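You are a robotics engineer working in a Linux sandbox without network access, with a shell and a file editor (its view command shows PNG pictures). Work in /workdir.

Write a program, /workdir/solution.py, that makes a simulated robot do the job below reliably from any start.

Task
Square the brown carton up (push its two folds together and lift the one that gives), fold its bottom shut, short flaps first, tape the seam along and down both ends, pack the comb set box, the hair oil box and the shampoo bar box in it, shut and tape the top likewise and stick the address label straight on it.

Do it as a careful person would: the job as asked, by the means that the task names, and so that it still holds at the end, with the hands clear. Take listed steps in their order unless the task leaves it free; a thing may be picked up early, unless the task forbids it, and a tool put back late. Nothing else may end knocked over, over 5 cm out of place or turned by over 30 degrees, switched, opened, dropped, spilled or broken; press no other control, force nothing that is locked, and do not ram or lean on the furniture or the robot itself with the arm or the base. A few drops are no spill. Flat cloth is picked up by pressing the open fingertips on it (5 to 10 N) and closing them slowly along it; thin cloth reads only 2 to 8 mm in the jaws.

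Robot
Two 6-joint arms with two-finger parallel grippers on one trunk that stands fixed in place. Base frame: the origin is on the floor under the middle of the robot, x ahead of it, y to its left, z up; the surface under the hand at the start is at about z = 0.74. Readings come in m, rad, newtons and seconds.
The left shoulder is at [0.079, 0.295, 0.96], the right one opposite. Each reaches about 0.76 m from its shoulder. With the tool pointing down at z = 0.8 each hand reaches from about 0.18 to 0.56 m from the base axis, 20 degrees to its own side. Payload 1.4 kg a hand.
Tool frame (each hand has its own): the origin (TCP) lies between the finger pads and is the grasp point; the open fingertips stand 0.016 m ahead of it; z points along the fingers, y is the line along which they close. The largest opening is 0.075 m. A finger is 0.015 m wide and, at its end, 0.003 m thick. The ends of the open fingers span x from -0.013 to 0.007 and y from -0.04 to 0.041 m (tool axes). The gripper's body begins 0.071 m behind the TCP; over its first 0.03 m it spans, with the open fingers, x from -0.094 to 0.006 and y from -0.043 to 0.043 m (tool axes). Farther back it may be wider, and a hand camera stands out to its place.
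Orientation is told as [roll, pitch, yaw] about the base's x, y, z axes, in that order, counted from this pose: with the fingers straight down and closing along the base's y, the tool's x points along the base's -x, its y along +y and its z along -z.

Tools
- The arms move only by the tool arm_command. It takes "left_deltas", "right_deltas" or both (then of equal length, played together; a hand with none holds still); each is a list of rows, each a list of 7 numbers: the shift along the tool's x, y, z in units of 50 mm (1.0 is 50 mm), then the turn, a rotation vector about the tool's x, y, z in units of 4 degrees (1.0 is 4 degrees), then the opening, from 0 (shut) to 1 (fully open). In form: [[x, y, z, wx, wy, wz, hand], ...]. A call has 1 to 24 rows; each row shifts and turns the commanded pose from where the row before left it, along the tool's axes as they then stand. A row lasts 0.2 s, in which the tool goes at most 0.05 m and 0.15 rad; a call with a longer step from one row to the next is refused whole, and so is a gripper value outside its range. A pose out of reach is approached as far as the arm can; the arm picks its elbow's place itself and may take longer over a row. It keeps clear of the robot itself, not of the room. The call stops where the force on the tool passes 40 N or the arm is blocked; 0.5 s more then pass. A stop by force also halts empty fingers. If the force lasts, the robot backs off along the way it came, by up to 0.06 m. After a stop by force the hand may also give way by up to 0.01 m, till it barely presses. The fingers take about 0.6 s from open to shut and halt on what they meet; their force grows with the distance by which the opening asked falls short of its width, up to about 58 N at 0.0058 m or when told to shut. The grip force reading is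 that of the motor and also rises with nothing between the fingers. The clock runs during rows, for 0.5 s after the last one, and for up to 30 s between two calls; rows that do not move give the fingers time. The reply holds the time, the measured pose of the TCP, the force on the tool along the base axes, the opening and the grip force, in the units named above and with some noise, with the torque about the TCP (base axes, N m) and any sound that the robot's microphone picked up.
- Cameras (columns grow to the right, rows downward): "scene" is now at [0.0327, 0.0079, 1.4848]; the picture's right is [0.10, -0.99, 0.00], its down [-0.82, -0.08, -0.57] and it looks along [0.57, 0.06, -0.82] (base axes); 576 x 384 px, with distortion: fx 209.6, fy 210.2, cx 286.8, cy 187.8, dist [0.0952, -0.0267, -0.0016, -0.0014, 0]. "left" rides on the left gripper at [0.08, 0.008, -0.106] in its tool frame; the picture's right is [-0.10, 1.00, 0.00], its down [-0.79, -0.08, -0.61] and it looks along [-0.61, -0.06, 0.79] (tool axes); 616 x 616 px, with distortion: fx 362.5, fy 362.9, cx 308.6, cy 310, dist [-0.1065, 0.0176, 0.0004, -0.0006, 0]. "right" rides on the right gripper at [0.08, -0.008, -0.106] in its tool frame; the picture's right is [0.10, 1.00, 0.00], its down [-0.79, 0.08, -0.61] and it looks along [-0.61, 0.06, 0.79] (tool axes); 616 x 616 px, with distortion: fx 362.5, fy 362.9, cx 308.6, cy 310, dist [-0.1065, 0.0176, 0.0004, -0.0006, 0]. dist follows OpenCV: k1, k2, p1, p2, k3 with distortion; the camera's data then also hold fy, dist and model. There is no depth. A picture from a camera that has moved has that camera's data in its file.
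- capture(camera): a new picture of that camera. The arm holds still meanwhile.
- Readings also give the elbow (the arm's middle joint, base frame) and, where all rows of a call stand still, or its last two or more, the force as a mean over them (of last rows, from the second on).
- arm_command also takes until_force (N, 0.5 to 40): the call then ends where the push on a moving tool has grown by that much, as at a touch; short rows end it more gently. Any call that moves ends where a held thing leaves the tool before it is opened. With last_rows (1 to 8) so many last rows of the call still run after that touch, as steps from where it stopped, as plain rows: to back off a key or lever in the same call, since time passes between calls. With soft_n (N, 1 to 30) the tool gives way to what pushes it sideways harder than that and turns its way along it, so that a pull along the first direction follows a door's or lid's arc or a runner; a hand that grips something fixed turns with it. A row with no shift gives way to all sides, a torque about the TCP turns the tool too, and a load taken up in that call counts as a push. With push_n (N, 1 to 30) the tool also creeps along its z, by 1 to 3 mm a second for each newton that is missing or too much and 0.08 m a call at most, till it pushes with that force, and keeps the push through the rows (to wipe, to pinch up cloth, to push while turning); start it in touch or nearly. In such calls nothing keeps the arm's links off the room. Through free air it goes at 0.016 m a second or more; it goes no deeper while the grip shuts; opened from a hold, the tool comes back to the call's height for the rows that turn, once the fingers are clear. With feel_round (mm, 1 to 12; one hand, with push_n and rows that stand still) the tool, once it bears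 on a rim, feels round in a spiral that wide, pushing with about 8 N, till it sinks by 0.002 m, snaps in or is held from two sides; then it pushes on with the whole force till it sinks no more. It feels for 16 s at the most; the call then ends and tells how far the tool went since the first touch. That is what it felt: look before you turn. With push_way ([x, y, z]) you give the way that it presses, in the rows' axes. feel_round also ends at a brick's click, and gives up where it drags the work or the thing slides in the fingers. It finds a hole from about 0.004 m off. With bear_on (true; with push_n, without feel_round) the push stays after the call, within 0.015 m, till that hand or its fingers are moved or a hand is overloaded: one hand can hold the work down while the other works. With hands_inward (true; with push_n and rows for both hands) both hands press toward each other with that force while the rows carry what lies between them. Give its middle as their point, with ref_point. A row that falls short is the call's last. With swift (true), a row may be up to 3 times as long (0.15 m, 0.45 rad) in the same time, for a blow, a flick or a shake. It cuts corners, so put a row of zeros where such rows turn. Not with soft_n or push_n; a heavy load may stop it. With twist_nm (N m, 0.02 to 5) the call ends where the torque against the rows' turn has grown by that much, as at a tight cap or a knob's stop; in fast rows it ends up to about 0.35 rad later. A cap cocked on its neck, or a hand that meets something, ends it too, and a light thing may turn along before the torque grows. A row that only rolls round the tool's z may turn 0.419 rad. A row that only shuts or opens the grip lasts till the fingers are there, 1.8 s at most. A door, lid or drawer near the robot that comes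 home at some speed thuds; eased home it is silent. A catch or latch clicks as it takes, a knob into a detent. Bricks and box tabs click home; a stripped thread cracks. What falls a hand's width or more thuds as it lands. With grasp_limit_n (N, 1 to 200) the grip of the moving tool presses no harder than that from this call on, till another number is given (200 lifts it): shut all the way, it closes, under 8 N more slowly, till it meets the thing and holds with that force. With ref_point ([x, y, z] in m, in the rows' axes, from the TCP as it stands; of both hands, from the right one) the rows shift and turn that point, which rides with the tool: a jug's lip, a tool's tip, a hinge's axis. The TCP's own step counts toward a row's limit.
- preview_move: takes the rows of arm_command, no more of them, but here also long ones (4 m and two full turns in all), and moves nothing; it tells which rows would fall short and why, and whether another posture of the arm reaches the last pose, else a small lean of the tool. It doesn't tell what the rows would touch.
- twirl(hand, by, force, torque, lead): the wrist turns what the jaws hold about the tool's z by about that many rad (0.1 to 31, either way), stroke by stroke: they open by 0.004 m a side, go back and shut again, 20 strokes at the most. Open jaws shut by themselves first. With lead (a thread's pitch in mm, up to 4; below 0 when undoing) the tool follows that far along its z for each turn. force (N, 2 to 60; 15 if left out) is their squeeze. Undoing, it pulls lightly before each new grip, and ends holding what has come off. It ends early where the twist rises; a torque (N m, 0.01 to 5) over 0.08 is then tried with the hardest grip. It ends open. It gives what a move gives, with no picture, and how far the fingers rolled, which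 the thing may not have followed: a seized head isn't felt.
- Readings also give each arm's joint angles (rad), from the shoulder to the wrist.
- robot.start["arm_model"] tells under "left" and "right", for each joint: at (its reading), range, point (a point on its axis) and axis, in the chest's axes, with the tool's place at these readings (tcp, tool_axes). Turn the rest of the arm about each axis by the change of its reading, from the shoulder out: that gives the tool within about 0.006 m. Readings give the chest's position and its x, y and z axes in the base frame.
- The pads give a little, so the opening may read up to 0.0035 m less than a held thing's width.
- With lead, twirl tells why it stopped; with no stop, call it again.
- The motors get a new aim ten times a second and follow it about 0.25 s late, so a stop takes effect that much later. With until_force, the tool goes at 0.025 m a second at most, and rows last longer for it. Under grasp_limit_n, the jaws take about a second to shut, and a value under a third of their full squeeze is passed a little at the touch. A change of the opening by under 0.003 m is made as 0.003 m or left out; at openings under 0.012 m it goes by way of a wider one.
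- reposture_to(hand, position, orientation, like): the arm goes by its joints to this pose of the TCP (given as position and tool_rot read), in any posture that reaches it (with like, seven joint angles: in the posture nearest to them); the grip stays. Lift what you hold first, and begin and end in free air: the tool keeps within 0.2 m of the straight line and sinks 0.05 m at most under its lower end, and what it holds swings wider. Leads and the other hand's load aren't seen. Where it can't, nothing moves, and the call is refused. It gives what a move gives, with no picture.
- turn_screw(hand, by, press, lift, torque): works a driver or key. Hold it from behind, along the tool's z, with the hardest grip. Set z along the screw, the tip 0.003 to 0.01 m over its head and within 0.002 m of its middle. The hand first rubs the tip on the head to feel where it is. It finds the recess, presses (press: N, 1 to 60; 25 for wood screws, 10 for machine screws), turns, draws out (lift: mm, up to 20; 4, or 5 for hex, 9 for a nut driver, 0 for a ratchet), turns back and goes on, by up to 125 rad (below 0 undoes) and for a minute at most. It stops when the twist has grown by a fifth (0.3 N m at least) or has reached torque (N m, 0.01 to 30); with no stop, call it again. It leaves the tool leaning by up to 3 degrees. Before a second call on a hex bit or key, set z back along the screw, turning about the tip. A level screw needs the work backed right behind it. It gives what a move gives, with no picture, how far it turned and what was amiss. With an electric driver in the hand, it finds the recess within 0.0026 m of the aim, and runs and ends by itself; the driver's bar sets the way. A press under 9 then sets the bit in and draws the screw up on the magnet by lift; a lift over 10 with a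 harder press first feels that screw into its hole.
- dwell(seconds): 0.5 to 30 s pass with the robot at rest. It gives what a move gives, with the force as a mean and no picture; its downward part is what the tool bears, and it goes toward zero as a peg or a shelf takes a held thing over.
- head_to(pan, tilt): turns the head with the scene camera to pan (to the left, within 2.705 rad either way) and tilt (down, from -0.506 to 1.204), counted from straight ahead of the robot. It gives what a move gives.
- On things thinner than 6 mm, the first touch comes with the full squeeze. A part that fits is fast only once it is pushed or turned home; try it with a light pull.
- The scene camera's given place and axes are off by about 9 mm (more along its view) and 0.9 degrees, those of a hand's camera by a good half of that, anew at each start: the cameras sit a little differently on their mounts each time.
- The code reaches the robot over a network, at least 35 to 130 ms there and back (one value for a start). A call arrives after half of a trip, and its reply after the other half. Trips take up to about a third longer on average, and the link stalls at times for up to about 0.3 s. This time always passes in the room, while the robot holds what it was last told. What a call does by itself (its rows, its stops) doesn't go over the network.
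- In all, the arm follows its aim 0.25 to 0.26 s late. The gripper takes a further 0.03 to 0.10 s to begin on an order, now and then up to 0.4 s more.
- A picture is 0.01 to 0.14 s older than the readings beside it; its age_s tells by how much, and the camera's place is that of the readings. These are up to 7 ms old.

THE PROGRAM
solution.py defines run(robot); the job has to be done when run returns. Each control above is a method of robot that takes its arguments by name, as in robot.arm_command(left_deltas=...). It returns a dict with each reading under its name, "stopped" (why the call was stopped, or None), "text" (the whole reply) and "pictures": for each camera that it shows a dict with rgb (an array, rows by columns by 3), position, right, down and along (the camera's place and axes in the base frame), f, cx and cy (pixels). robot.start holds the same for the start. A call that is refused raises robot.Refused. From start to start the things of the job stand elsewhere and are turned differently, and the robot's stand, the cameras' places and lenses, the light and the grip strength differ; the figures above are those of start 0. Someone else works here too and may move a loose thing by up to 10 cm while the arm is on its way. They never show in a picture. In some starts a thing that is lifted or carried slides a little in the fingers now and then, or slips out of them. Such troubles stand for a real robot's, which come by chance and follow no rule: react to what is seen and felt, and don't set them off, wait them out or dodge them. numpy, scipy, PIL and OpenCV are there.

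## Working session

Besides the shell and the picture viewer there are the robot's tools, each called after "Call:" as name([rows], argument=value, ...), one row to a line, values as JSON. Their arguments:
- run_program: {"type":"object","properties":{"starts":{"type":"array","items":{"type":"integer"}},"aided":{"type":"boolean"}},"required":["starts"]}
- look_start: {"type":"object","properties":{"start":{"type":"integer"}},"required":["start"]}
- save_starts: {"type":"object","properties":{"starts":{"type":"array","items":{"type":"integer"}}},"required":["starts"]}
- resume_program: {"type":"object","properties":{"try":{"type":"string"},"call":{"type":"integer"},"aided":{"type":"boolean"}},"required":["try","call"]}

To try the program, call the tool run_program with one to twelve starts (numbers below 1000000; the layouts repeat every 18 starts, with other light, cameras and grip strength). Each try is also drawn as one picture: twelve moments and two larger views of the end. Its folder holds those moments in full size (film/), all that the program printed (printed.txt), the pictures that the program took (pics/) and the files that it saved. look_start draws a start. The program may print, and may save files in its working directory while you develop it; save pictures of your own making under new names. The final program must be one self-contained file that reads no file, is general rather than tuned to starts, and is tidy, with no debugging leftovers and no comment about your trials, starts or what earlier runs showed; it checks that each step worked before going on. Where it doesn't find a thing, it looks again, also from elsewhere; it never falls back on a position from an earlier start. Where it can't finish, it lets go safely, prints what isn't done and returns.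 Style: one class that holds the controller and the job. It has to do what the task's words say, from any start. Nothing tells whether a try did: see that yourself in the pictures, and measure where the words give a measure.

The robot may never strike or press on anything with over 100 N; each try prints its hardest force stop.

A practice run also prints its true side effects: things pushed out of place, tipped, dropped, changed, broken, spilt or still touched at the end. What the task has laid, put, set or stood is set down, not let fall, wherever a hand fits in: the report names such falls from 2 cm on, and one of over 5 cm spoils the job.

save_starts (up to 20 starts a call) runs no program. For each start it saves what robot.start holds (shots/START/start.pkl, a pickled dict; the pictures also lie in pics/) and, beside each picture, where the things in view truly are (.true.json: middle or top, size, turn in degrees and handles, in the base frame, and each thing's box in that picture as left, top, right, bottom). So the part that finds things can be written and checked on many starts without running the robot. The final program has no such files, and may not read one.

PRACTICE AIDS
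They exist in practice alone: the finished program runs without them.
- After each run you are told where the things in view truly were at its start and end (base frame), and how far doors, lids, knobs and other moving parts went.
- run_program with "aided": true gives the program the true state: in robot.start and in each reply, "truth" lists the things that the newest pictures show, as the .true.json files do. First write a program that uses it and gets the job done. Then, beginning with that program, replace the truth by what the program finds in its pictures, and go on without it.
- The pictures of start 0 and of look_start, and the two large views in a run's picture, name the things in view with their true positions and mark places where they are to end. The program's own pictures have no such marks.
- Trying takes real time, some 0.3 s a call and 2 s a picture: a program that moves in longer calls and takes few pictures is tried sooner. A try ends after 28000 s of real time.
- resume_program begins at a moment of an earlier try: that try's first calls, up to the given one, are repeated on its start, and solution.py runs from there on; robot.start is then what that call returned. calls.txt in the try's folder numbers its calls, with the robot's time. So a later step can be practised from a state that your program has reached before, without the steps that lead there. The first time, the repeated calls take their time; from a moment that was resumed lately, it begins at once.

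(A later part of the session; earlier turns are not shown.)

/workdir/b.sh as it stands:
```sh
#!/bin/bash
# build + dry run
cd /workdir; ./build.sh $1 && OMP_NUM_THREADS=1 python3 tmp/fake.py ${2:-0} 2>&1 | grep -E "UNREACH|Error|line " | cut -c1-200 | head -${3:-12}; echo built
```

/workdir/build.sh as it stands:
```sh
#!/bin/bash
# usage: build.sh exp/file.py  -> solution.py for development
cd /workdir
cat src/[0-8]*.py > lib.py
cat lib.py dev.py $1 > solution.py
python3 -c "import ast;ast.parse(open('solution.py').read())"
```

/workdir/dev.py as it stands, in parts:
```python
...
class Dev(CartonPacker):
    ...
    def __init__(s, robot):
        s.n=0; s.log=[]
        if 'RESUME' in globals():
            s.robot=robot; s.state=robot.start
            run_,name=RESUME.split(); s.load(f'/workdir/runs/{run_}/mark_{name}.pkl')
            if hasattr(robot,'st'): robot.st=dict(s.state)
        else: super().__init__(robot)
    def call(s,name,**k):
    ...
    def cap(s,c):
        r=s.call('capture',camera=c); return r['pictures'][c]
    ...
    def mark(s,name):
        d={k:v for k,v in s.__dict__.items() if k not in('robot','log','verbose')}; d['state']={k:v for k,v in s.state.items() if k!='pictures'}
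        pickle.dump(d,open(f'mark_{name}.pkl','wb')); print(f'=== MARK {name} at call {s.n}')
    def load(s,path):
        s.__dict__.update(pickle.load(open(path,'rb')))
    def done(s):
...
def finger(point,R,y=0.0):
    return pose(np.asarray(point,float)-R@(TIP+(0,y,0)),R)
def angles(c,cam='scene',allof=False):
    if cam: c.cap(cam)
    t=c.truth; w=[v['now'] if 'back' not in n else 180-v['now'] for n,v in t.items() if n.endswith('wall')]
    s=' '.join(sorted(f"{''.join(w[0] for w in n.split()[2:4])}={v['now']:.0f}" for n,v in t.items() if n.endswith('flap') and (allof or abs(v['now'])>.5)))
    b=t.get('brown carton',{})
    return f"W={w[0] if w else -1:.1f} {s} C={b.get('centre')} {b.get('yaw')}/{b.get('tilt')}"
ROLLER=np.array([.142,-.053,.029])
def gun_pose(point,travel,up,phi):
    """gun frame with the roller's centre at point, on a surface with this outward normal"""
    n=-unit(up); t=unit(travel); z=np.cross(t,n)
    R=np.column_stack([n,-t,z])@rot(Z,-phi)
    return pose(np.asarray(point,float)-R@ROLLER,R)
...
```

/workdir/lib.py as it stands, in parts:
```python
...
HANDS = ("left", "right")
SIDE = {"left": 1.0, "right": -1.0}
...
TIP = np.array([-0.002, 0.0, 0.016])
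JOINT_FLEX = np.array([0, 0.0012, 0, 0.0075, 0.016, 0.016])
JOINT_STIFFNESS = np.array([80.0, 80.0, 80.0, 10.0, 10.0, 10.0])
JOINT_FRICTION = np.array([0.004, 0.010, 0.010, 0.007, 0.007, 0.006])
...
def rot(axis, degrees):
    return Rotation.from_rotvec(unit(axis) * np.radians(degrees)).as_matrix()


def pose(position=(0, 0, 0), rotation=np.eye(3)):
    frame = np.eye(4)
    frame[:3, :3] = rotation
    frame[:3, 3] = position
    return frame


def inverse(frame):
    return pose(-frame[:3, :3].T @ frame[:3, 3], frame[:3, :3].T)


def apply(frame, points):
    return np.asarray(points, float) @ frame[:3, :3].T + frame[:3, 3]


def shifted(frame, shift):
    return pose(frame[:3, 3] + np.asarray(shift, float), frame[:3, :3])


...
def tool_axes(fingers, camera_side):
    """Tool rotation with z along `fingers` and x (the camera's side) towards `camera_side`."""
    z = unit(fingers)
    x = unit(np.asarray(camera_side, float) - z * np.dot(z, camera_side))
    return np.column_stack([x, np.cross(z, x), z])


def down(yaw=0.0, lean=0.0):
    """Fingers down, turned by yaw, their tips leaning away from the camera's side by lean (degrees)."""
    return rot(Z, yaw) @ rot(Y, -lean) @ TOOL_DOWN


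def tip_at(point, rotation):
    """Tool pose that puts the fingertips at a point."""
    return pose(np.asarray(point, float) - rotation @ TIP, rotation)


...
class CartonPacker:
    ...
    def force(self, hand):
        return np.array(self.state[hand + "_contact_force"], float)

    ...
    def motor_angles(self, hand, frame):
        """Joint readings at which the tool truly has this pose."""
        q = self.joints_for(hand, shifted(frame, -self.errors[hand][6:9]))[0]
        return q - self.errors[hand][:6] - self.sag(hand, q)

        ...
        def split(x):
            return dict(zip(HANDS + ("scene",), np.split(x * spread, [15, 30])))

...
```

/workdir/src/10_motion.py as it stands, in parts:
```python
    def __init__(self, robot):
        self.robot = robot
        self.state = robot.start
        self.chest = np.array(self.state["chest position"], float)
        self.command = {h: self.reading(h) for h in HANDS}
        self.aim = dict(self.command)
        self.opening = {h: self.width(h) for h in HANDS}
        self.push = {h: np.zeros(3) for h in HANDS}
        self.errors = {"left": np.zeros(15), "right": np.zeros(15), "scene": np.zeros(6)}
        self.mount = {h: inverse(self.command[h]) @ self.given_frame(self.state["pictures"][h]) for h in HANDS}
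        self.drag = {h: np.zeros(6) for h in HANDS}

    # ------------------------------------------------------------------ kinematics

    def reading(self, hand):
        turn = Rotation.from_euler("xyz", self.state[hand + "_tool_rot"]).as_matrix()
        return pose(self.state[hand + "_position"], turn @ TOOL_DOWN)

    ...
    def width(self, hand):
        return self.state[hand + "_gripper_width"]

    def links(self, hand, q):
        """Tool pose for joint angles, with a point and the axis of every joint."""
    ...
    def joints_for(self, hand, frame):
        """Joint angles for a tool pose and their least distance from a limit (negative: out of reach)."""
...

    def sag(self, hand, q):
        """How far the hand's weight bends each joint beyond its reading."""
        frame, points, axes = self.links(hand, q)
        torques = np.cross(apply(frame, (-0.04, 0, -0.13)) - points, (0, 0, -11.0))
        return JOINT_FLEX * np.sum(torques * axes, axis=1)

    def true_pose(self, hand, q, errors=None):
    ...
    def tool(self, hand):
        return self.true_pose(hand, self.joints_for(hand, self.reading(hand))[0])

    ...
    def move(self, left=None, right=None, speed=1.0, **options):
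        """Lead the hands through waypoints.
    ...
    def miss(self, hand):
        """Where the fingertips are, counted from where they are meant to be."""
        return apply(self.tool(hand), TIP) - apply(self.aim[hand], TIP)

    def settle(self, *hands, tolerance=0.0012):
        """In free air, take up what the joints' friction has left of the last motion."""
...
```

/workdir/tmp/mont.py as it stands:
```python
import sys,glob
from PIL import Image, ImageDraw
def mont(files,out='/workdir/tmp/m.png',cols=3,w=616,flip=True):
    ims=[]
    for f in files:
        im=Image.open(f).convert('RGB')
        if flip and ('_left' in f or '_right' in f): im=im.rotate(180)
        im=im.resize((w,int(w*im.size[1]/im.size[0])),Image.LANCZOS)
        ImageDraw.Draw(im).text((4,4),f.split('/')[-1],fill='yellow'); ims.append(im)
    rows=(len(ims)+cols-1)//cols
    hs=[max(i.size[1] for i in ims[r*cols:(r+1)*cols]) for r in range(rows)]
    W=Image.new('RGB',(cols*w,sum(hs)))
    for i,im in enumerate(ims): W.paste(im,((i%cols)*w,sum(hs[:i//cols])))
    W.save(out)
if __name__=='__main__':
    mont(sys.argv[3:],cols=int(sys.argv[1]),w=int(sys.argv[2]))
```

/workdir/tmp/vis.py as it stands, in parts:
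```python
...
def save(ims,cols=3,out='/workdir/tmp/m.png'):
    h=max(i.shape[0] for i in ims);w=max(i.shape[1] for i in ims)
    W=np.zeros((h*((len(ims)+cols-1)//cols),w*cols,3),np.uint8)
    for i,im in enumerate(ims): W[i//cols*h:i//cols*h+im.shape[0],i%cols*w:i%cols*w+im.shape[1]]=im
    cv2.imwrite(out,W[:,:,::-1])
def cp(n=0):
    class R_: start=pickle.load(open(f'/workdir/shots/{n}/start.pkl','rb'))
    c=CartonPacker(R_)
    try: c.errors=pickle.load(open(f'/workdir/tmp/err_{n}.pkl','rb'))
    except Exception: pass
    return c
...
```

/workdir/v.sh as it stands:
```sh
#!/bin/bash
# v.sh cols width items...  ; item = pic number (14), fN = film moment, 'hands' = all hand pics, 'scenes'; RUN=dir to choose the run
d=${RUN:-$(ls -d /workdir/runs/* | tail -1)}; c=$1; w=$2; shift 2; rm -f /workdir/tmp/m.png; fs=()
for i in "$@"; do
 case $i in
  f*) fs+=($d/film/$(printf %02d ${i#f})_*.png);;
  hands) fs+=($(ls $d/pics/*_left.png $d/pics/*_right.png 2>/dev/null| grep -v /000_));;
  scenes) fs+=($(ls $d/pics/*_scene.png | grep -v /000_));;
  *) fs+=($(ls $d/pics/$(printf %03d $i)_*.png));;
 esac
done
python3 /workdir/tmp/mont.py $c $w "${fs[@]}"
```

```bash
cd /workdir; python3 - <<'E'
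s=open('src/10_motion.py').read()
s=s.replace("""        self.drag = {h: np.zeros(6) for h in HANDS}
""","""        self.drag = {h: np.zeros(6) for h in HANDS}
        self.working_point = {h: TIP for h in HANDS}
        self.load = {h: (0.0, TIP) for h in HANDS}
""")
s=s.replace('''    def sag(self, hand, q):
        """How far the hand's weight bends each joint beyond its reading."""
        frame, points, axes = self.links(hand, q)
        torques = np.cross(apply(frame, (-0.04, 0, -0.13)) - points, (0, 0, -11.0))
        return JOINT_FLEX * np.sum(torques * axes, axis=1)
''','''    def torques(self, hand, q, *loads):
        """Joint torques from forces, each given with its point of attack in the tool's frame."""
        frame, points, axes = self.links(hand, q)
        return np.sum(axes * sum(np.cross(apply(frame, at) - points, force) for force, at in loads), axis=1)

    def sag(self, hand, q):
        """How far the weight of the hand and its load bends each joint beyond its reading."""
        weight, centre = self.load[hand]
        return JOINT_FLEX * self.torques(hand, q, (-11.0 * Z, (-0.04, 0, -0.13)), (-weight * Z, centre))
''')
s=s.replace('''        frame, points, axes = self.links(hand, q)
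        torques = np.sum(axes * np.cross(apply(frame, TIP) - points, self.push[hand]), axis=1)
        q = q + self.drag[hand] + torques / JOINT_STIFFNESS
''','''        weight, centre = self.load[hand]
        torques = self.torques(hand, q, (self.push[hand], self.working_point[hand]), (weight * Z, centre))
        q = q + self.drag[hand] + torques / JOINT_STIFFNESS
''')
s=s.replace('''        """Where the fingertips are, counted from where they are meant to be."""
        return apply(self.tool(hand), TIP) - apply(self.aim[hand], TIP)''','''        """Where the working point is, counted from where it is meant to be."""
        return apply(self.tool(hand), self.working_point[hand]) - apply(self.aim[hand], self.working_point[hand])''')
open('src/10_motion.py','w').write(s)
s=open('dev.py').read()
s=s.replace("def load(s,path)","def restore(s,path)").replace("s.load(f'","s.restore(f'")
s=s.replace("        s.__dict__.update(pickle.load(open(path,'rb')))","        s.working_point={h:TIP for h in HANDS}; s.load={h:(0.,TIP) for h in HANDS}\n        s.__dict__.update(pickle.load(open(path,'rb')))")
s+='''
def felt(c,h):
    """force that the working point exerts, from the springs' deflection"""
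    q=c.joints_for(h,c.reading(h))[0];qc=c.joints_for(h,c.command[h])[0]
    tau=(qc-q)*JOINT_STIFFNESS-c.torques(h,q,(c.load[h][0]*Z,c.load[h][1]))
    J=np.column_stack([c.torques(h,q,(e,c.working_point[h])) for e in np.eye(3)]);w=1/(JOINT_FRICTION*JOINT_STIFFNESS)
    f=np.linalg.lstsq(J*w[:,None],tau*w,rcond=None)[0]
    return f.round(1),(tau-J@f).round(2)
'''
open('dev.py','w').write(s)
E
cat > exp/g2.py <<'E'
RESUME='024_start0 above'
def experiment(c):
    c.verbose=False
    grip=pose((-.075,-.018,.024),down(0,10)); Gi=inverse(grip)
    c.load['right']=(4.2,apply(Gi,(.03,-.005,.027)));c.working_point['right']=apply(Gi,ROLLER)
    def T(x,z,phi,y=-.14): return gun_pose((x,y,.752+.012+z),-X,Z,phi)@grip
    def rep(t): print(t,'miss',(c.miss('right')*1e3).round(1),'felt',*felt(c,'right'),'w',c.width('right'),c.state['stopped'] or '')
    c.move(right=T(.56,.06,-20));rep('a');c.move(right=T(.56,.1,-20));rep('up');c.move(right=T(.56,.06,-20));rep('down')
    R=down(-60,30)
    c.move(left=[(tip_at((.47,.03,.80),R),0.),tip_at((.47,.03,.755),R)]);c.move(left=(tip_at((.47,.03,.745),R),-12*Z))
    c.move(right=T(.56,.02,-20),speed=.5);c.settle('right');rep('hover');c.cap('left')
    c.mark('hover')
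    c.move(right=T(.56,0,-20),speed=.3);rep('touch')
    c.move(right=(T(.56,0,-20),-6*Z));rep('press');c.cap('left')
    for x in(.54,.52,.50,.48,.46):
        c.move(right=T(x,0,-20),speed=.3);rep(x)
    c.cap('left');print(angles(c))
    c.mark('laid')
E
./b.sh exp/g2.py
```

```text
built
```

Call:
resume_program(try="024_start0", call=15, aided=true)

```text
start 0: the program ran to its end; ended at 37 s after 21 calls; force stops 0; side effects: post carton left is still touched; post gun is still touched; picture: runs/025_start0/film.png
truly, at the start (base frame, m): brown carton middle [0.486, -0.035, 0.742], turned -89.0 degrees; comb set box middle [0.358, 0.193, 0.753], turned -91.0 degrees; brown carton inside top [0.441, -0.036, 0.828], turned -89.0 degrees; hair oil box middle [0.429, 0.188, 0.76], turned -95.0 degrees; shampoo bar box middle [0.516, 0.18, 0.756], turned -90.0 degrees; address label middle [0.606, 0.202, 0.815], turned -81.0 degrees; brown carton left bottom flap middle [0.395, -0.002, 0.749], turned to 0.0 degrees (shut 90.0, open 0.0); brown carton front bottom flap middle [0.392, -0.037, 0.742], turned to 0.0 degrees (shut 90.0, open 0.0); brown carton back bottom flap middle [0.396, -0.207, 0.752], turned to 0.0 degrees (shut 90.0, open 0.0); brown carton left wall middle [0.485, 0.0, 0.749], turned to 2.0 degrees (shut 90.0, open 0.0); brown carton back wall middle [0.489, -0.205, 0.752], turned to 178.0 degrees (shut 90.0, open 0.0); label feeder middle [0.632, 0.206, 0.777], turned -81.0 degrees; brown carton left top flap middle [0.575, 0.002, 0.749], turned to 0.0 degrees (shut 90.0, open 0.0); brown carton front top flap middle [0.58, -0.033, 0.742], turned to 0.0 degrees (shut 90.0, open 0.0); brown carton back top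 flap middle [0.583, -0.203, 0.752], turned to 0.0 degrees (shut 90.0, open 0.0)
truly, at the end (base frame, m): brown carton middle [0.486, -0.035, 0.742], turned -89.0 degrees; comb set box middle [0.358, 0.193, 0.753], turned -91.0 degrees; brown carton inside top [0.441, -0.036, 0.828], turned -89.0 degrees; hair oil box middle [0.429, 0.188, 0.76], turned -95.0 degrees; shampoo bar box middle [0.516, 0.18, 0.756], turned -90.0 degrees; address label middle [0.606, 0.202, 0.815], turned -81.0 degrees; brown carton left wall middle [0.485, 0.0, 0.748], turned to 2.0 degrees (shut 90.0, open 0.0); brown carton left bottom flap middle [0.395, -0.002, 0.748], turned to 0.0 degrees (shut 90.0, open 0.0); red tape gun middle [0.46, -0.139, 0.916], turned 3.0 degrees; brown carton front bottom flap middle [0.392, -0.037, 0.742], turned to 0.0 degrees (shut 90.0, open 0.0); brown carton left top flap middle [0.575, 0.002, 0.748], turned to 0.0 degrees (shut 90.0, open 0.0); brown carton front top flap middle [0.58, -0.033, 0.742], turned to 0.0 degrees (shut 90.0, open 0.0); brown carton back bottom flap middle [0.396, -0.207, 0.752], turned to 0.0 degrees (shut 90.0, open 0.0); label feeder middle [0.632, 0.206, 0.777], turned -81.0 degrees; brown carton back wall middle [0.489, -0.205, 0.752], turned to 178.0 degrees (shut 90.0, open 0.0); brown carton back top flap middle [0.583, -0.203, 0.751], turned to 0.4 degrees (shut 90.0, open 0.0)
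truly, parts that move: brown carton left bottom flap turns from 90 (shut) to 0 (open) degrees: 0 at the start, 0 to 0 on the way, 0 at the end; brown carton front bottom flap turns from 90 (shut) to 0 (open) degrees: 0 at the start, 0 to 0 on the way, 0 at the end; brown carton back bottom flap turns from 90 (shut) to 0 (open) degrees: 0 at the start, 0 to 0 on the way, 0 at the end; brown carton left wall turns from 90 (shut) to 0 (open) degrees: 2 at the start, 2 to 2 on the way, 2 at the end; brown carton back wall turns from 90 (shut) to 0 (open) degrees: 178 at the start, 178 to 178 on the way, 178 at the end; brown carton left top flap turns from 90 (shut) to 0 (open) degrees: 0 at the start, 0 to 0 on the way, 0 at the end; brown carton front top flap turns from 90 (shut) to 0 (open) degrees: 0 at the start, 0 to 0 on the way, 0 at the end; brown carton back top flap turns from 90 (shut) to 0 (open) degrees: 0 at the start, 0 to 0.4 on the way, 0.4 at the end
a miss [-0.6  0.   2. ] felt [-0.4  0.  -0.1] [-0.34  2.38 -3.75  0.6  -0.06 -0.65] w 0.0218 
up miss [-2.1 -1.2 -4.7] felt [-0.3 -0.7  1.3] [ 0.21 -0.71 -0.96  0.06  0.02 -0.06] w 0.0218 
down miss [-0.8 -1.5  0.1] felt [ 1.1  0.6 -0.4] [-0.2  -0.91  4.38 -0.72 -0.02  0.79] w 0.0218 
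hover miss [-3.1  0.5  0.1] felt [ 0.3  0.1 -0.2] [-0.09  0.88 -0.3  -0.16 -0.01  0.18] w 0.0218 
=== MARK hover at call 26
touch miss [-7.3 -0.6 -4.1] felt [ 0.   0.5 -0.7] [-0.11  1.32 -2.55  0.25 -0.02 -0.26] w 0.0218 
press miss [-7.4 -2.6 -5.2] felt [ 0.2  0.7 -6.2] [-0.13  1.02 -1.15  0.14 -0.02 -0.15] w 0.0218 
0.54 miss [ 0.  -2.2 -4.8] felt [-0.4 -0.4 -5.1] [ 0.1  -0.67 -0.1   0.07  0.01 -0.08] w 0.0218 
0.52 miss [ 0.6 -2.4 -4.1] felt [-0.4 -0.5 -4.9] [ 0.07 -0.57  0.13  0.07  0.01 -0.08] w 0.0218 
0.5 miss [ 2.5 -3.8 -3.8] felt [-0.3 -0.3 -5. ] [ 0.13 -1.04  1.08 -0.22  0.02  0.24] w 0.0218 
0.48 miss [ 2.8 -3.1 -3.5] felt [-0.5 -0.6 -4.8] [ 0.11 -0.76  0.47 -0.07  0.01  0.08] w 0.0218 
0.46 miss [ 2.7 -2.6 -3. ] felt [-0.6 -0.8 -4.4] [ 0.04 -0.47  0.4   0.03  0.   -0.04] w 0.0218 
W=2.0  C=[0.486, -0.035, 0.742] -89.0/0
=== MARK laid at call 36
```

```bash
cd /workdir; ./v.sh 3 616 hands
```

```text
(no output)
```

View /workdir/tmp/m.png

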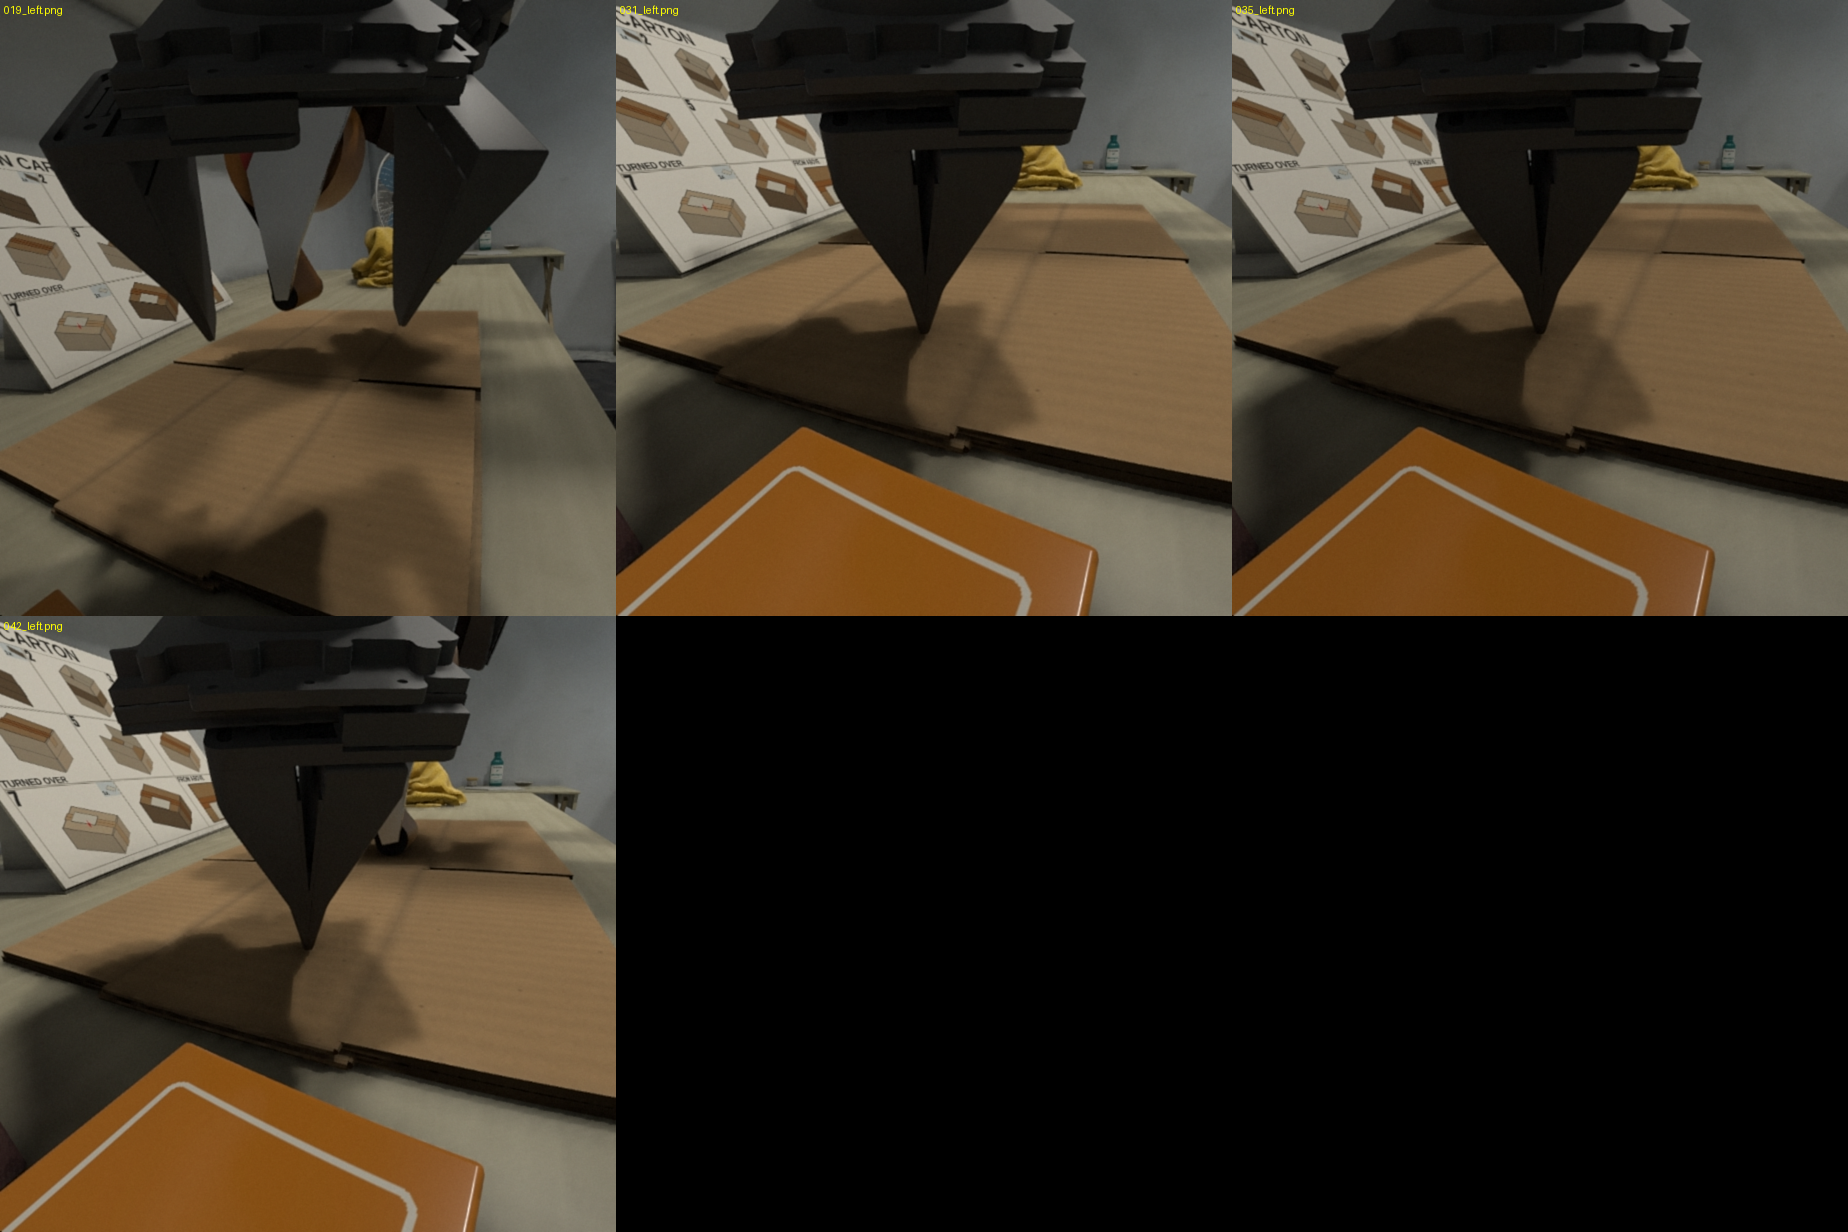

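```bash
cd /workdir; cat > exp/g3.py <<'E'
RESUME='025_start0 laid'
def experiment(c):
    c.verbose=False
    grip=pose((-.075,-.018,.024),down(0,10)); Gi=inverse(grip)
    def T(x,z,phi,y=-.14): return gun_pose((x,y,.752+.012+z),-X,Z,phi)@grip
    def rep(t): print(t,'miss',(c.miss('right')*1e3).round(1),'felt',felt(c,'right')[0],'w',c.width('right'),c.state['stopped'] or '')
    R=down(-80,40)
    c.move(left=[(tip_at((.47,.03,.80),down(-60,30)),0*Z),(tip_at((.48,-.03,.80),R),.075),tip_at((.48,-.03,.755),R)]);c.move(left=(tip_at((.48,-.03,.745),R),-12*Z))
    c.cap('left')
    c.move(right=(T(.46,.04,-20),0*Z),speed=.3);rep('lift');c.cap('left')
    c.mark('lifted')
    c.move(right=[T(.53,.04,10),T(.53,0,10)],speed=.5);c.move(right=[-15*Z]*5);rep('press');c.cap('left')
    for x in(.51,.49,.47,.45):
        c.move(right=T(x,0,10),speed=.2);rep(x)
    c.cap('left');print(angles(c))
    c.mark('laid')
E
./b.sh exp/g3.py
```

```text
!!! UNREACHABLE right row 10 of 14 -1.089 [ 0.6021 -0.135   1.0116] [-0.01  1.37  0.24  1.77  0.18  1.5 ]
!!! UNREACHABLE right row 0 of 7 -0.875 [ 0.6021 -0.135   0.9716] [-0.01  1.44  0.24  1.7   0.18  1.5 ]
!!! UNREACHABLE right row 0 of 3 -0.663 [ 0.5955 -0.135   0.9716] [-0.01  1.44  0.24  1.7   0.18  1.5 ]
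!!! UNREACHABLE right row 0 of 3 -0.125 [ 0.5755 -0.135   0.9716] [-0.01  1.39  0.33  1.66  0.18  1.5 ]
built
```

```bash
cd /workdir; sed -i 's/T(.53,.04,10),T(.53,0,10)/T(.48,.04,10),T(.48,0,10)/; s/(.51,.49,.47,.45)/(.46,.44,.42,.40)/' exp/g3.py; ./b.sh exp/g3.py
```

```text
!!! UNREACHABLE right row 9 of 13 -0.004 [ 0.5521 -0.135   1.0116] [-0.01  1.1   0.74  1.54  0.18  1.5 ]
built
```

```bash
cd /workdir; sed -i 's/T(.48,.04,10),T(.48,0,10)/T(.47,.04,10),T(.47,0,10)/' exp/g3.py; ./b.sh exp/g3.py
```

```text
built
```

Call:
resume_program(try="025_start0", call=36, aided=true)

```text
start 0: the program ran to its end; ended at 53 s after 14 calls; force stops 0; side effects: post carton left is still touched; post gun is still touched; picture: runs/026_start0/film.png
truly, at the start (base frame, m): brown carton middle [0.486, -0.035, 0.742], turned -89.0 degrees; comb set box middle [0.358, 0.193, 0.753], turned -91.0 degrees; brown carton inside top [0.441, -0.036, 0.828], turned -89.0 degrees; hair oil box middle [0.429, 0.188, 0.76], turned -95.0 degrees; shampoo bar box middle [0.516, 0.18, 0.756], turned -90.0 degrees; address label middle [0.606, 0.202, 0.815], turned -81.0 degrees; brown carton left bottom flap middle [0.395, -0.002, 0.749], turned to 0.0 degrees (shut 90.0, open 0.0); brown carton front bottom flap middle [0.392, -0.037, 0.742], turned to 0.0 degrees (shut 90.0, open 0.0); brown carton back bottom flap middle [0.396, -0.207, 0.752], turned to 0.0 degrees (shut 90.0, open 0.0); brown carton left wall middle [0.485, 0.0, 0.749], turned to 2.0 degrees (shut 90.0, open 0.0); brown carton back wall middle [0.489, -0.205, 0.752], turned to 178.0 degrees (shut 90.0, open 0.0); label feeder middle [0.632, 0.206, 0.777], turned -81.0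 degrees; brown carton left top flap middle [0.575, 0.002, 0.749], turned to 0.0 degrees (shut 90.0, open 0.0); brown carton front top flap middle [0.58, -0.033, 0.742], turned to 0.0 degrees (shut 90.0, open 0.0); brown carton back top flap middle [0.583, -0.203, 0.752], turned to 0.0 degrees (shut 90.0, open 0.0)
truly, at the end (base frame, m): brown carton middle [0.485, -0.035, 0.742], turned -89.0 degrees; comb set box middle [0.358, 0.193, 0.753], turned -91.0 degrees; brown carton inside top [0.441, -0.036, 0.828], turned -89.0 degrees; hair oil box middle [0.429, 0.188, 0.76], turned -95.0 degrees; shampoo bar box middle [0.516, 0.18, 0.756], turned -90.0 degrees; address label middle [0.606, 0.202, 0.815], turned -81.0 degrees; brown carton left wall middle [0.485, 0.0, 0.749], turned to 2.0 degrees (shut 90.0, open 0.0); brown carton left bottom flap middle [0.395, -0.002, 0.749], turned to 0.0 degrees (shut 90.0, open 0.0); brown carton front bottom flap middle [0.392, -0.038, 0.742], turned to 0.0 degrees (shut 90.0, open 0.0); brown carton left top flap middle [0.575, 0.002, 0.749], turned to 0.0 degrees (shut 90.0, open 0.0); red tape gun middle [0.487, -0.137, 0.906], turned 133.0 degrees; brown carton front top flap middle [0.579, -0.033, 0.742], turned to 0.0 degrees (shut 90.0, open 0.0); brown carton back wall middle [0.489, -0.205, 0.752], turned to 178.0 degrees (shut 90.0, open 0.0); brown carton back bottom flap middle [0.396, -0.207, 0.751], turned to 0.4 degrees (shut 90.0, open 0.0); brown carton back top flap middle [0.583, -0.203, 0.751], turned to 0.4 degrees (shut 90.0, open 0.0); label feeder middle [0.632, 0.206, 0.777], turned -81.0 degrees
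truly, parts that move: brown carton left bottom flap turns from 90 (shut) to 0 (open) degrees: 0 at the start, 0 to 0 on the way, 0 at the end; brown carton front bottom flap turns from 90 (shut) to 0 (open) degrees: 0 at the start, 0 to 0 on the way, 0 at the end; brown carton back bottom flap turns from 90 (shut) to 0 (open) degrees: 0 at the start, 0 to 0.4 on the way, 0.4 at the end; brown carton left wall turns from 90 (shut) to 0 (open) degrees: 2 at the start, 2 to 2 on the way, 2 at the end; brown carton back wall turns from 90 (shut) to 0 (open) degrees: 178 at the start, 178 to 178 on the way, 178 at the end; brown carton left top flap turns from 90 (shut) to 0 (open) degrees: 0 at the start, 0 to 0 on the way, 0 at the end; brown carton front top flap turns from 90 (shut) to 0 (open) degrees: 0 at the start, 0 to 0 on the way, 0 at the end; brown carton back top flap turns from 90 (shut) to 0 (open) degrees: 0 at the start, 0 to 0.4 on the way, 0.4 at the end
lift miss [-1.8 -2.6 -1.7] felt [-0.1 -0.5  1.3] w 0.0218 
=== MARK lifted at call 41
press miss [-5.2  0.2 -6.4] felt [  0.    0.1 -15.3] w 0.0218 
0.46 miss [ 3.5 -0.5 -5.8] felt [ -0.4  -0.3 -14.6] w 0.0218 
0.44 miss [21.  -1.3 -5.4] felt [ -0.8  -0.2 -14.6] w 0.0218 
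0.42 miss [28.1 -2.5 -5.1] felt [ -0.6  -0.  -14.8] w 0.0218 
0.4 miss [30.5 -2.  -4.9] felt [ -0.7  -0.4 -14.3] w 0.0218 
W=2.0  C=[0.485, -0.035, 0.742] -89.0/0
=== MARK laid at call 50
```

```bash
cd /workdir; cat > tmp/z.py <<'E'
import sys,glob,os
from PIL import Image,ImageDraw
# z.py cols x0 y0 x1 y1 scale gain pics...  (coordinates in the rotated picture)
d=os.environ.get('RUN') or sorted(glob.glob('/workdir/runs/*'))[-1]
cols,x0,y0,x1,y1=map(int,sys.argv[1:6]);k=float(sys.argv[6]);g=float(sys.argv[7]);ims=[]
for i in sys.argv[8:]:
    fs=sorted(glob.glob(d+'/pics/*_'+i+'.png'))[1:] if not i.isdigit() else glob.glob(d+f'/pics/{int(i):03d}_*.png')
    for f in fs:
        im=Image.open(f).convert('RGB')
        if 'scene' not in f: im=im.rotate(180)
        im=im.crop((x0,y0,x1,y1)).resize((int((x1-x0)*k),int((y1-y0)*k)),Image.LANCZOS).point(lambda v:min(255,int(v*g)));ImageDraw.Draw(im).text((2,2),f.split('/')[-1],fill='yellow');ims.append(im)
w,h=ims[0].size;W=Image.new('RGB',(w*cols,h*((len(ims)+cols-1)//cols)))
for i,im in enumerate(ims):W.paste(im,(i%cols*w,i//cols*h))
W.save('/workdir/tmp/m.png')
E
python3 tmp/z.py 3 150 100 500 380 1.6 1.4 left
```

```text
(no output)
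```

View /workdir/tmp/m.png

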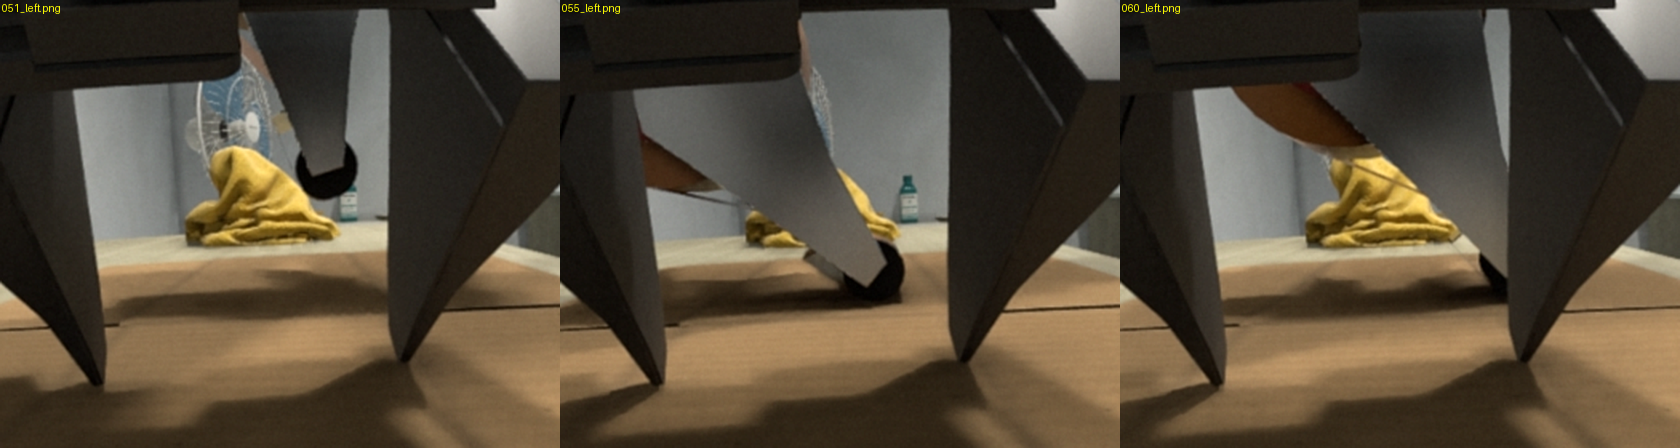

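```bash
cd /workdir; cat > tmp/w.py <<'E'
from vis import *
c=cp();L=pickle.load(open('/workdir/runs/026_start0/log.pkl','rb'))
m=pickle.load(open('/workdir/runs/026_start0/mark_laid.pkl','rb'));c.load=m['load']
for n,name,k,r,aim in L:
    if name!='arm_command' or 'right_deltas' not in k: continue
    c.state=r;q=c.joints_for('right',c.reading('right'))[0];qa=c.motor_angles('right',aim['right'])
    print(n,q.round(3),(q-qa).round(3),r['right_contact_force'],r['right_torque'])
print(c.joints_for('right',m['command']['right'])[0]-qa, m['drag']['right'])
print([l for l in L[-2][3]['text'].split('\n') if 'right' in l])
E
cd tmp; python3 w.py; cd ..; ./v.sh 2 900 scenes f11
```

```text
40 [-0.021  0.411  1.919  0.563  0.141  1.42 ] [-0.003  0.001 -0.001  0.019  0.006 -0.014] [0.8, 0.9, -5.4] [-0.09, 0.21, -0.02]
42 [-0.014  1.082  0.936  1.409  0.143  1.414] [ 0.001  0.019 -0.036  0.063  0.001 -0.041] [1.1, -0.7, -2.1] [0.0, 0.05, 0.0]
43 [-0.012  1.089  0.955  1.362  0.147  1.46 ] [ 0.003  0.026 -0.018  0.016  0.005  0.006] [0.3, 0.4, 11.2] [-0.15, 1.01, 0.01]
45 [-0.013  1.008  1.093  1.254  0.148  1.463] [ 0.002 -0.005  0.022 -0.046  0.006  0.01 ] [-4.8, 3.9, 9.9] [-0.03, 0.74, -0.03]
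46 [-0.014  0.914  1.251  1.148  0.148  1.428] [ 0.001 -0.012  0.011 -0.073  0.006 -0.023] [6.8, -1.6, 10.4] [-0.03, 0.53, 0.0]
47 [-0.017  0.848  1.371  1.104  0.149  1.394] [-0.001 -0.001 -0.016 -0.05   0.007 -0.054] [5.2, -1.8, 10.2] [-0.15, 0.4, -0.03]
48 [-0.016  0.772  1.509  1.037  0.149  1.383] [ 0.    -0.008 -0.009 -0.059  0.006 -0.061] [3.3, -1.4, 10.6] [-0.15, 0.3, 0.01]
[-0.0006  0.0309  0.0259 -0.1206  0.1877 -0.0921] [-0.0006 -0.01    0.01   -0.007   0.007  -0.006 ]
[]
```

View /workdir/tmp/m.png

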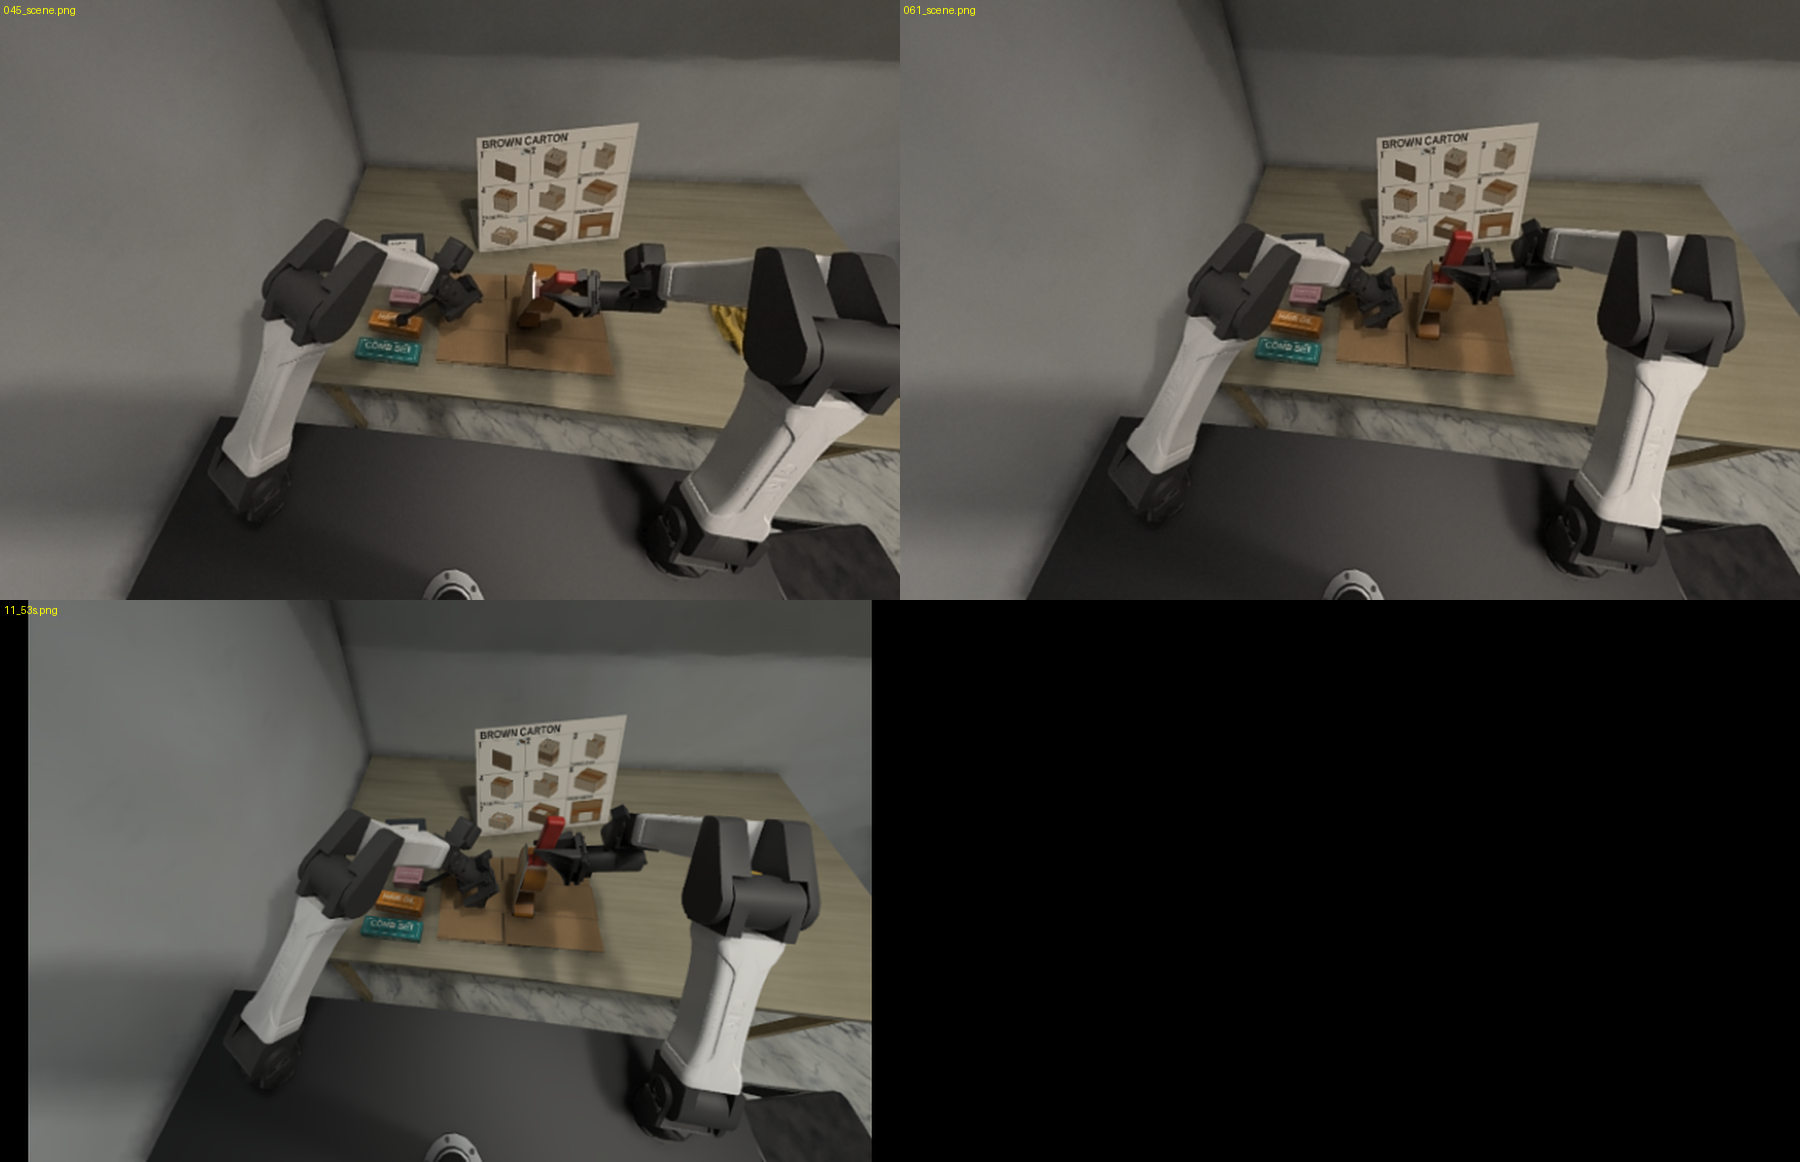

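```bash
cd /workdir
cat exp/e7.py exp/e7b.py exp/e9.py; ls runs/018_start0; python3 - <<'E'
from PIL import Image
import glob
im=Image.open('runs/025_start0/pics/045_scene.png').crop((295,70,420,170)).resize((1250,1000),Image.LANCZOS);im.save('tmp/m.png')
E
```

```text
def experiment(c):
    begin(c); c.verbose=False
    C=pose((.486,-.035,.74),rot(Z,1)); Xc=C[:3,0]
    RL=tool_axes(rot(Z,-10)@rot(Y,48)@X,(0,1,0))
    def L(x,z,y=-.02): return C@finger((x,y,z),RL)
    def R(y,z,out=35,x=-.03): return C@finger((x,y,z),rot(X,out)@down(0,25),-.0385)
    def show(tag=''):
        print(tag,'tips',apply(inverse(C)@c.tool('left'),TIP).round(4),apply(inverse(C)@c.tool('right'),TIP+(0,-.0385,0)).round(4),c.force('left'),c.force('right'),angles(c))
    c.move(right=[R(-.308,.12)])
    c.move(left=[(C@finger((-.12,.1,.2),down(-10,30)),0.),L(-.15,.08)])
    c.move(left=L(-.15,.009),right=R(-.308,.02));c.settle(*HANDS)
    c.move(left=L(-.131,.009),speed=.2);show('in');c.cap('left')
    c.move(left=(L(-.131,.005),-8*Z),right=R(-.308,.003),speed=.3);show('pin');c.cap('left')
    c.move(right=R(-.288,.003),speed=.2);show('touch')
    c.mark('pin')
    for a in (5,12,25,45,60,75,90):
        r=.16
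        c.move(right=R(-.12-r*np.cos(np.radians(a)),r*np.sin(np.radians(a))),speed=.4);show(a)
        if a in(12,45,90):c.cap('left')
    c.cap('right')
    c.mark('sq')
RESUME='017_start0 pin'
def experiment(c):
    c.verbose=False
    C=pose((.489,-.035,.74),rot(Z,0)); Xc=C[:3,0]
    def R(y,z,out=25,x=-.042): return C@finger((x,y,z),rot(X,out)@down(0,30),-.0385)
    def show(tag=''):
        print(tag,'tips',apply(inverse(C)@c.tool('left'),TIP).round(4),apply(inverse(C)@c.tool('right'),TIP+(0,-.0385,0)).round(4),c.force('left'),c.force('right'),angles(c))
    c.move(right=[R(-.29,.05),R(-.303,.04)])
    c.move(right=R(-.303,.004),speed=.3);show('down')
    c.move(right=R(-.284,.004),speed=.2);show('touch');c.cap('right')
    c.mark('pin')
    for a in (5,12,25,45,60,75,90):
        r=.157
        c.move(right=R(-.12-r*np.cos(np.radians(a)),r*np.sin(np.radians(a))),speed=.4);show(a)
        if a in(12,45,90):c.cap('left')
    c.cap('right')
    c.mark('sq')
def experiment(c):
    begin(c); c.verbose=False
    def view(h,target,az,el,dist,roll=0):
        a=rot(Z,az)@rot(Y,el)@X
        Rc=np.column_stack([np.cross(np.cross(a,unit(np.cross(a,Z))),a),np.cross(a,unit(np.cross(a,Z))),a])
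        Rc=np.column_stack([unit(np.cross(Z,a)),np.cross(a,unit(np.cross(Z,a))),a])@rot(Z,roll)@rot(X,-18)
        return pose(np.array(target)-a*dist,Rc)@inverse(c.mount[h])
    G=(.56,-.41,.77)
    for az,el,d in((0,75,.24),(40,35,.25),(-45,35,.27),(0,30,.26),(70,45,.22)):
        P=view('right',G,az,el,d); print(az,el,P[:3,3],c.reach('right',[P]),apply(P,TIP))
        if c.reach('right',[P])>0.02 and apply(P,TIP)[2]>.83:
            c.move(right=P); c.cap('right')
    for p,R in(((.56,-.36,.87),down(0,40)),((.55,-.5,.87),down(50,35)),((.55,-.33,.86),down(-70,35)),((.42,-.40,.86),down(0,0))):
        P=tip_at(p,R);print(c.reach('right',[P]))
        if c.reach('right',[P])>0.02: c.move(right=P); c.cap('right')
calls.txt
film
film.png
log.pkl
mark_pin.pkl
mark_sq.pkl
pics
printed.txt
solution.pyTraceback (most recent call last):
  File "<stdin>", line 3, in <module>
    fp = builtins.open(filename, "rb")
FileNotFoundError: [Errno 2] No such file or directory: 'runs/025_start0/pics/045_scene.png'
```

```bash
cd /workdir; cat >> dev.py <<'E'
def front(c):
    """frame C of the lying carton from the truth"""
    c.cap('scene');b=c.truth['brown carton'];return pose((*b['centre'][:2],.74),rot(Z,b['yaw']+90))
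def both(f): return {h:f(SIDE[h]) for h in HANDS}
E
cat > exp/s1.py <<'E'
RESUME='018_start0 sq'
def experiment(c):
    c.verbose=False
    C=pose((.489,-.035,.74),rot(Z,0))
    def R(a,r=.157,out=25,x=-.042): return C@finger((x,-.12-r*np.cos(np.radians(a)),r*np.sin(np.radians(a))),rot(X,out)@down(0,30),-.0385)
    def pin(s,x,y,z): return C@finger((x,y,z),tool_axes(rot(Z,-10*s)@rot(Y,48)@X,(0,s,0)))
    c.move(right=[R(100),R(110)],speed=.4);c.call('dwell',seconds=8);print(angles(c))
    c.move(right=[R(90),R(70),R(50),R(40),shifted(R(40),(-.1,-.03,.03))],speed=.7);print(angles(c))
    c.move(left=(pin(1,-.14,-.02,.02),0*Z),right=(shifted(R(40),(-.15,0,.03)),0.))
    C=front(c)
    c.move(left=[pin(1,-.16,.04,.03),pin(1,-.11,.04,.015)],right=[pin(-1,-.16,-.09,.03),pin(-1,-.11,-.09,.015)])
    c.move(left=(pin(1,-.11,.04,.006),-6*Z),right=(pin(-1,-.11,-.09,.006),-6*Z),speed=.4);print(angles(c))
    C=pose((.46,-.10,.74))
    c.move(left=pin(1,-.11,.04,.006),right=pin(-1,-.11,-.09,.006),speed=.3);print(angles(c))
    c.move(right=[(pin(-1,-.11,-.09,.02),0*Z),pin(-1,-.18,-.09,.04),(shifted(R(40),(-.15,0,.03)),.075),shifted(R(40),(0,-.03,0))],left=-9*Z)
    c.mark('dragged')
    c.move(right=[R(a,.15,25) for a in(50,70,90,105)],speed=.5);print(angles(c))
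    c.move(right=[R(a,.15,25) for a in(120,136)],speed=.5);print(angles(c))
    c.call('dwell',seconds=15);print(angles(c))
    c.move(right=[R(a,.15,25) for a in(120,105,90,70)],speed=.5);print(angles(c))
    c.move(left=[(pin(1,-.11,.04,.02),0*Z),pin(1,-.19,.04,.05),pin(1,-.19,.2,.15)]);print(angles(c))
    c.mark('square')
E
./b.sh exp/s1.py
```

```text
built
```

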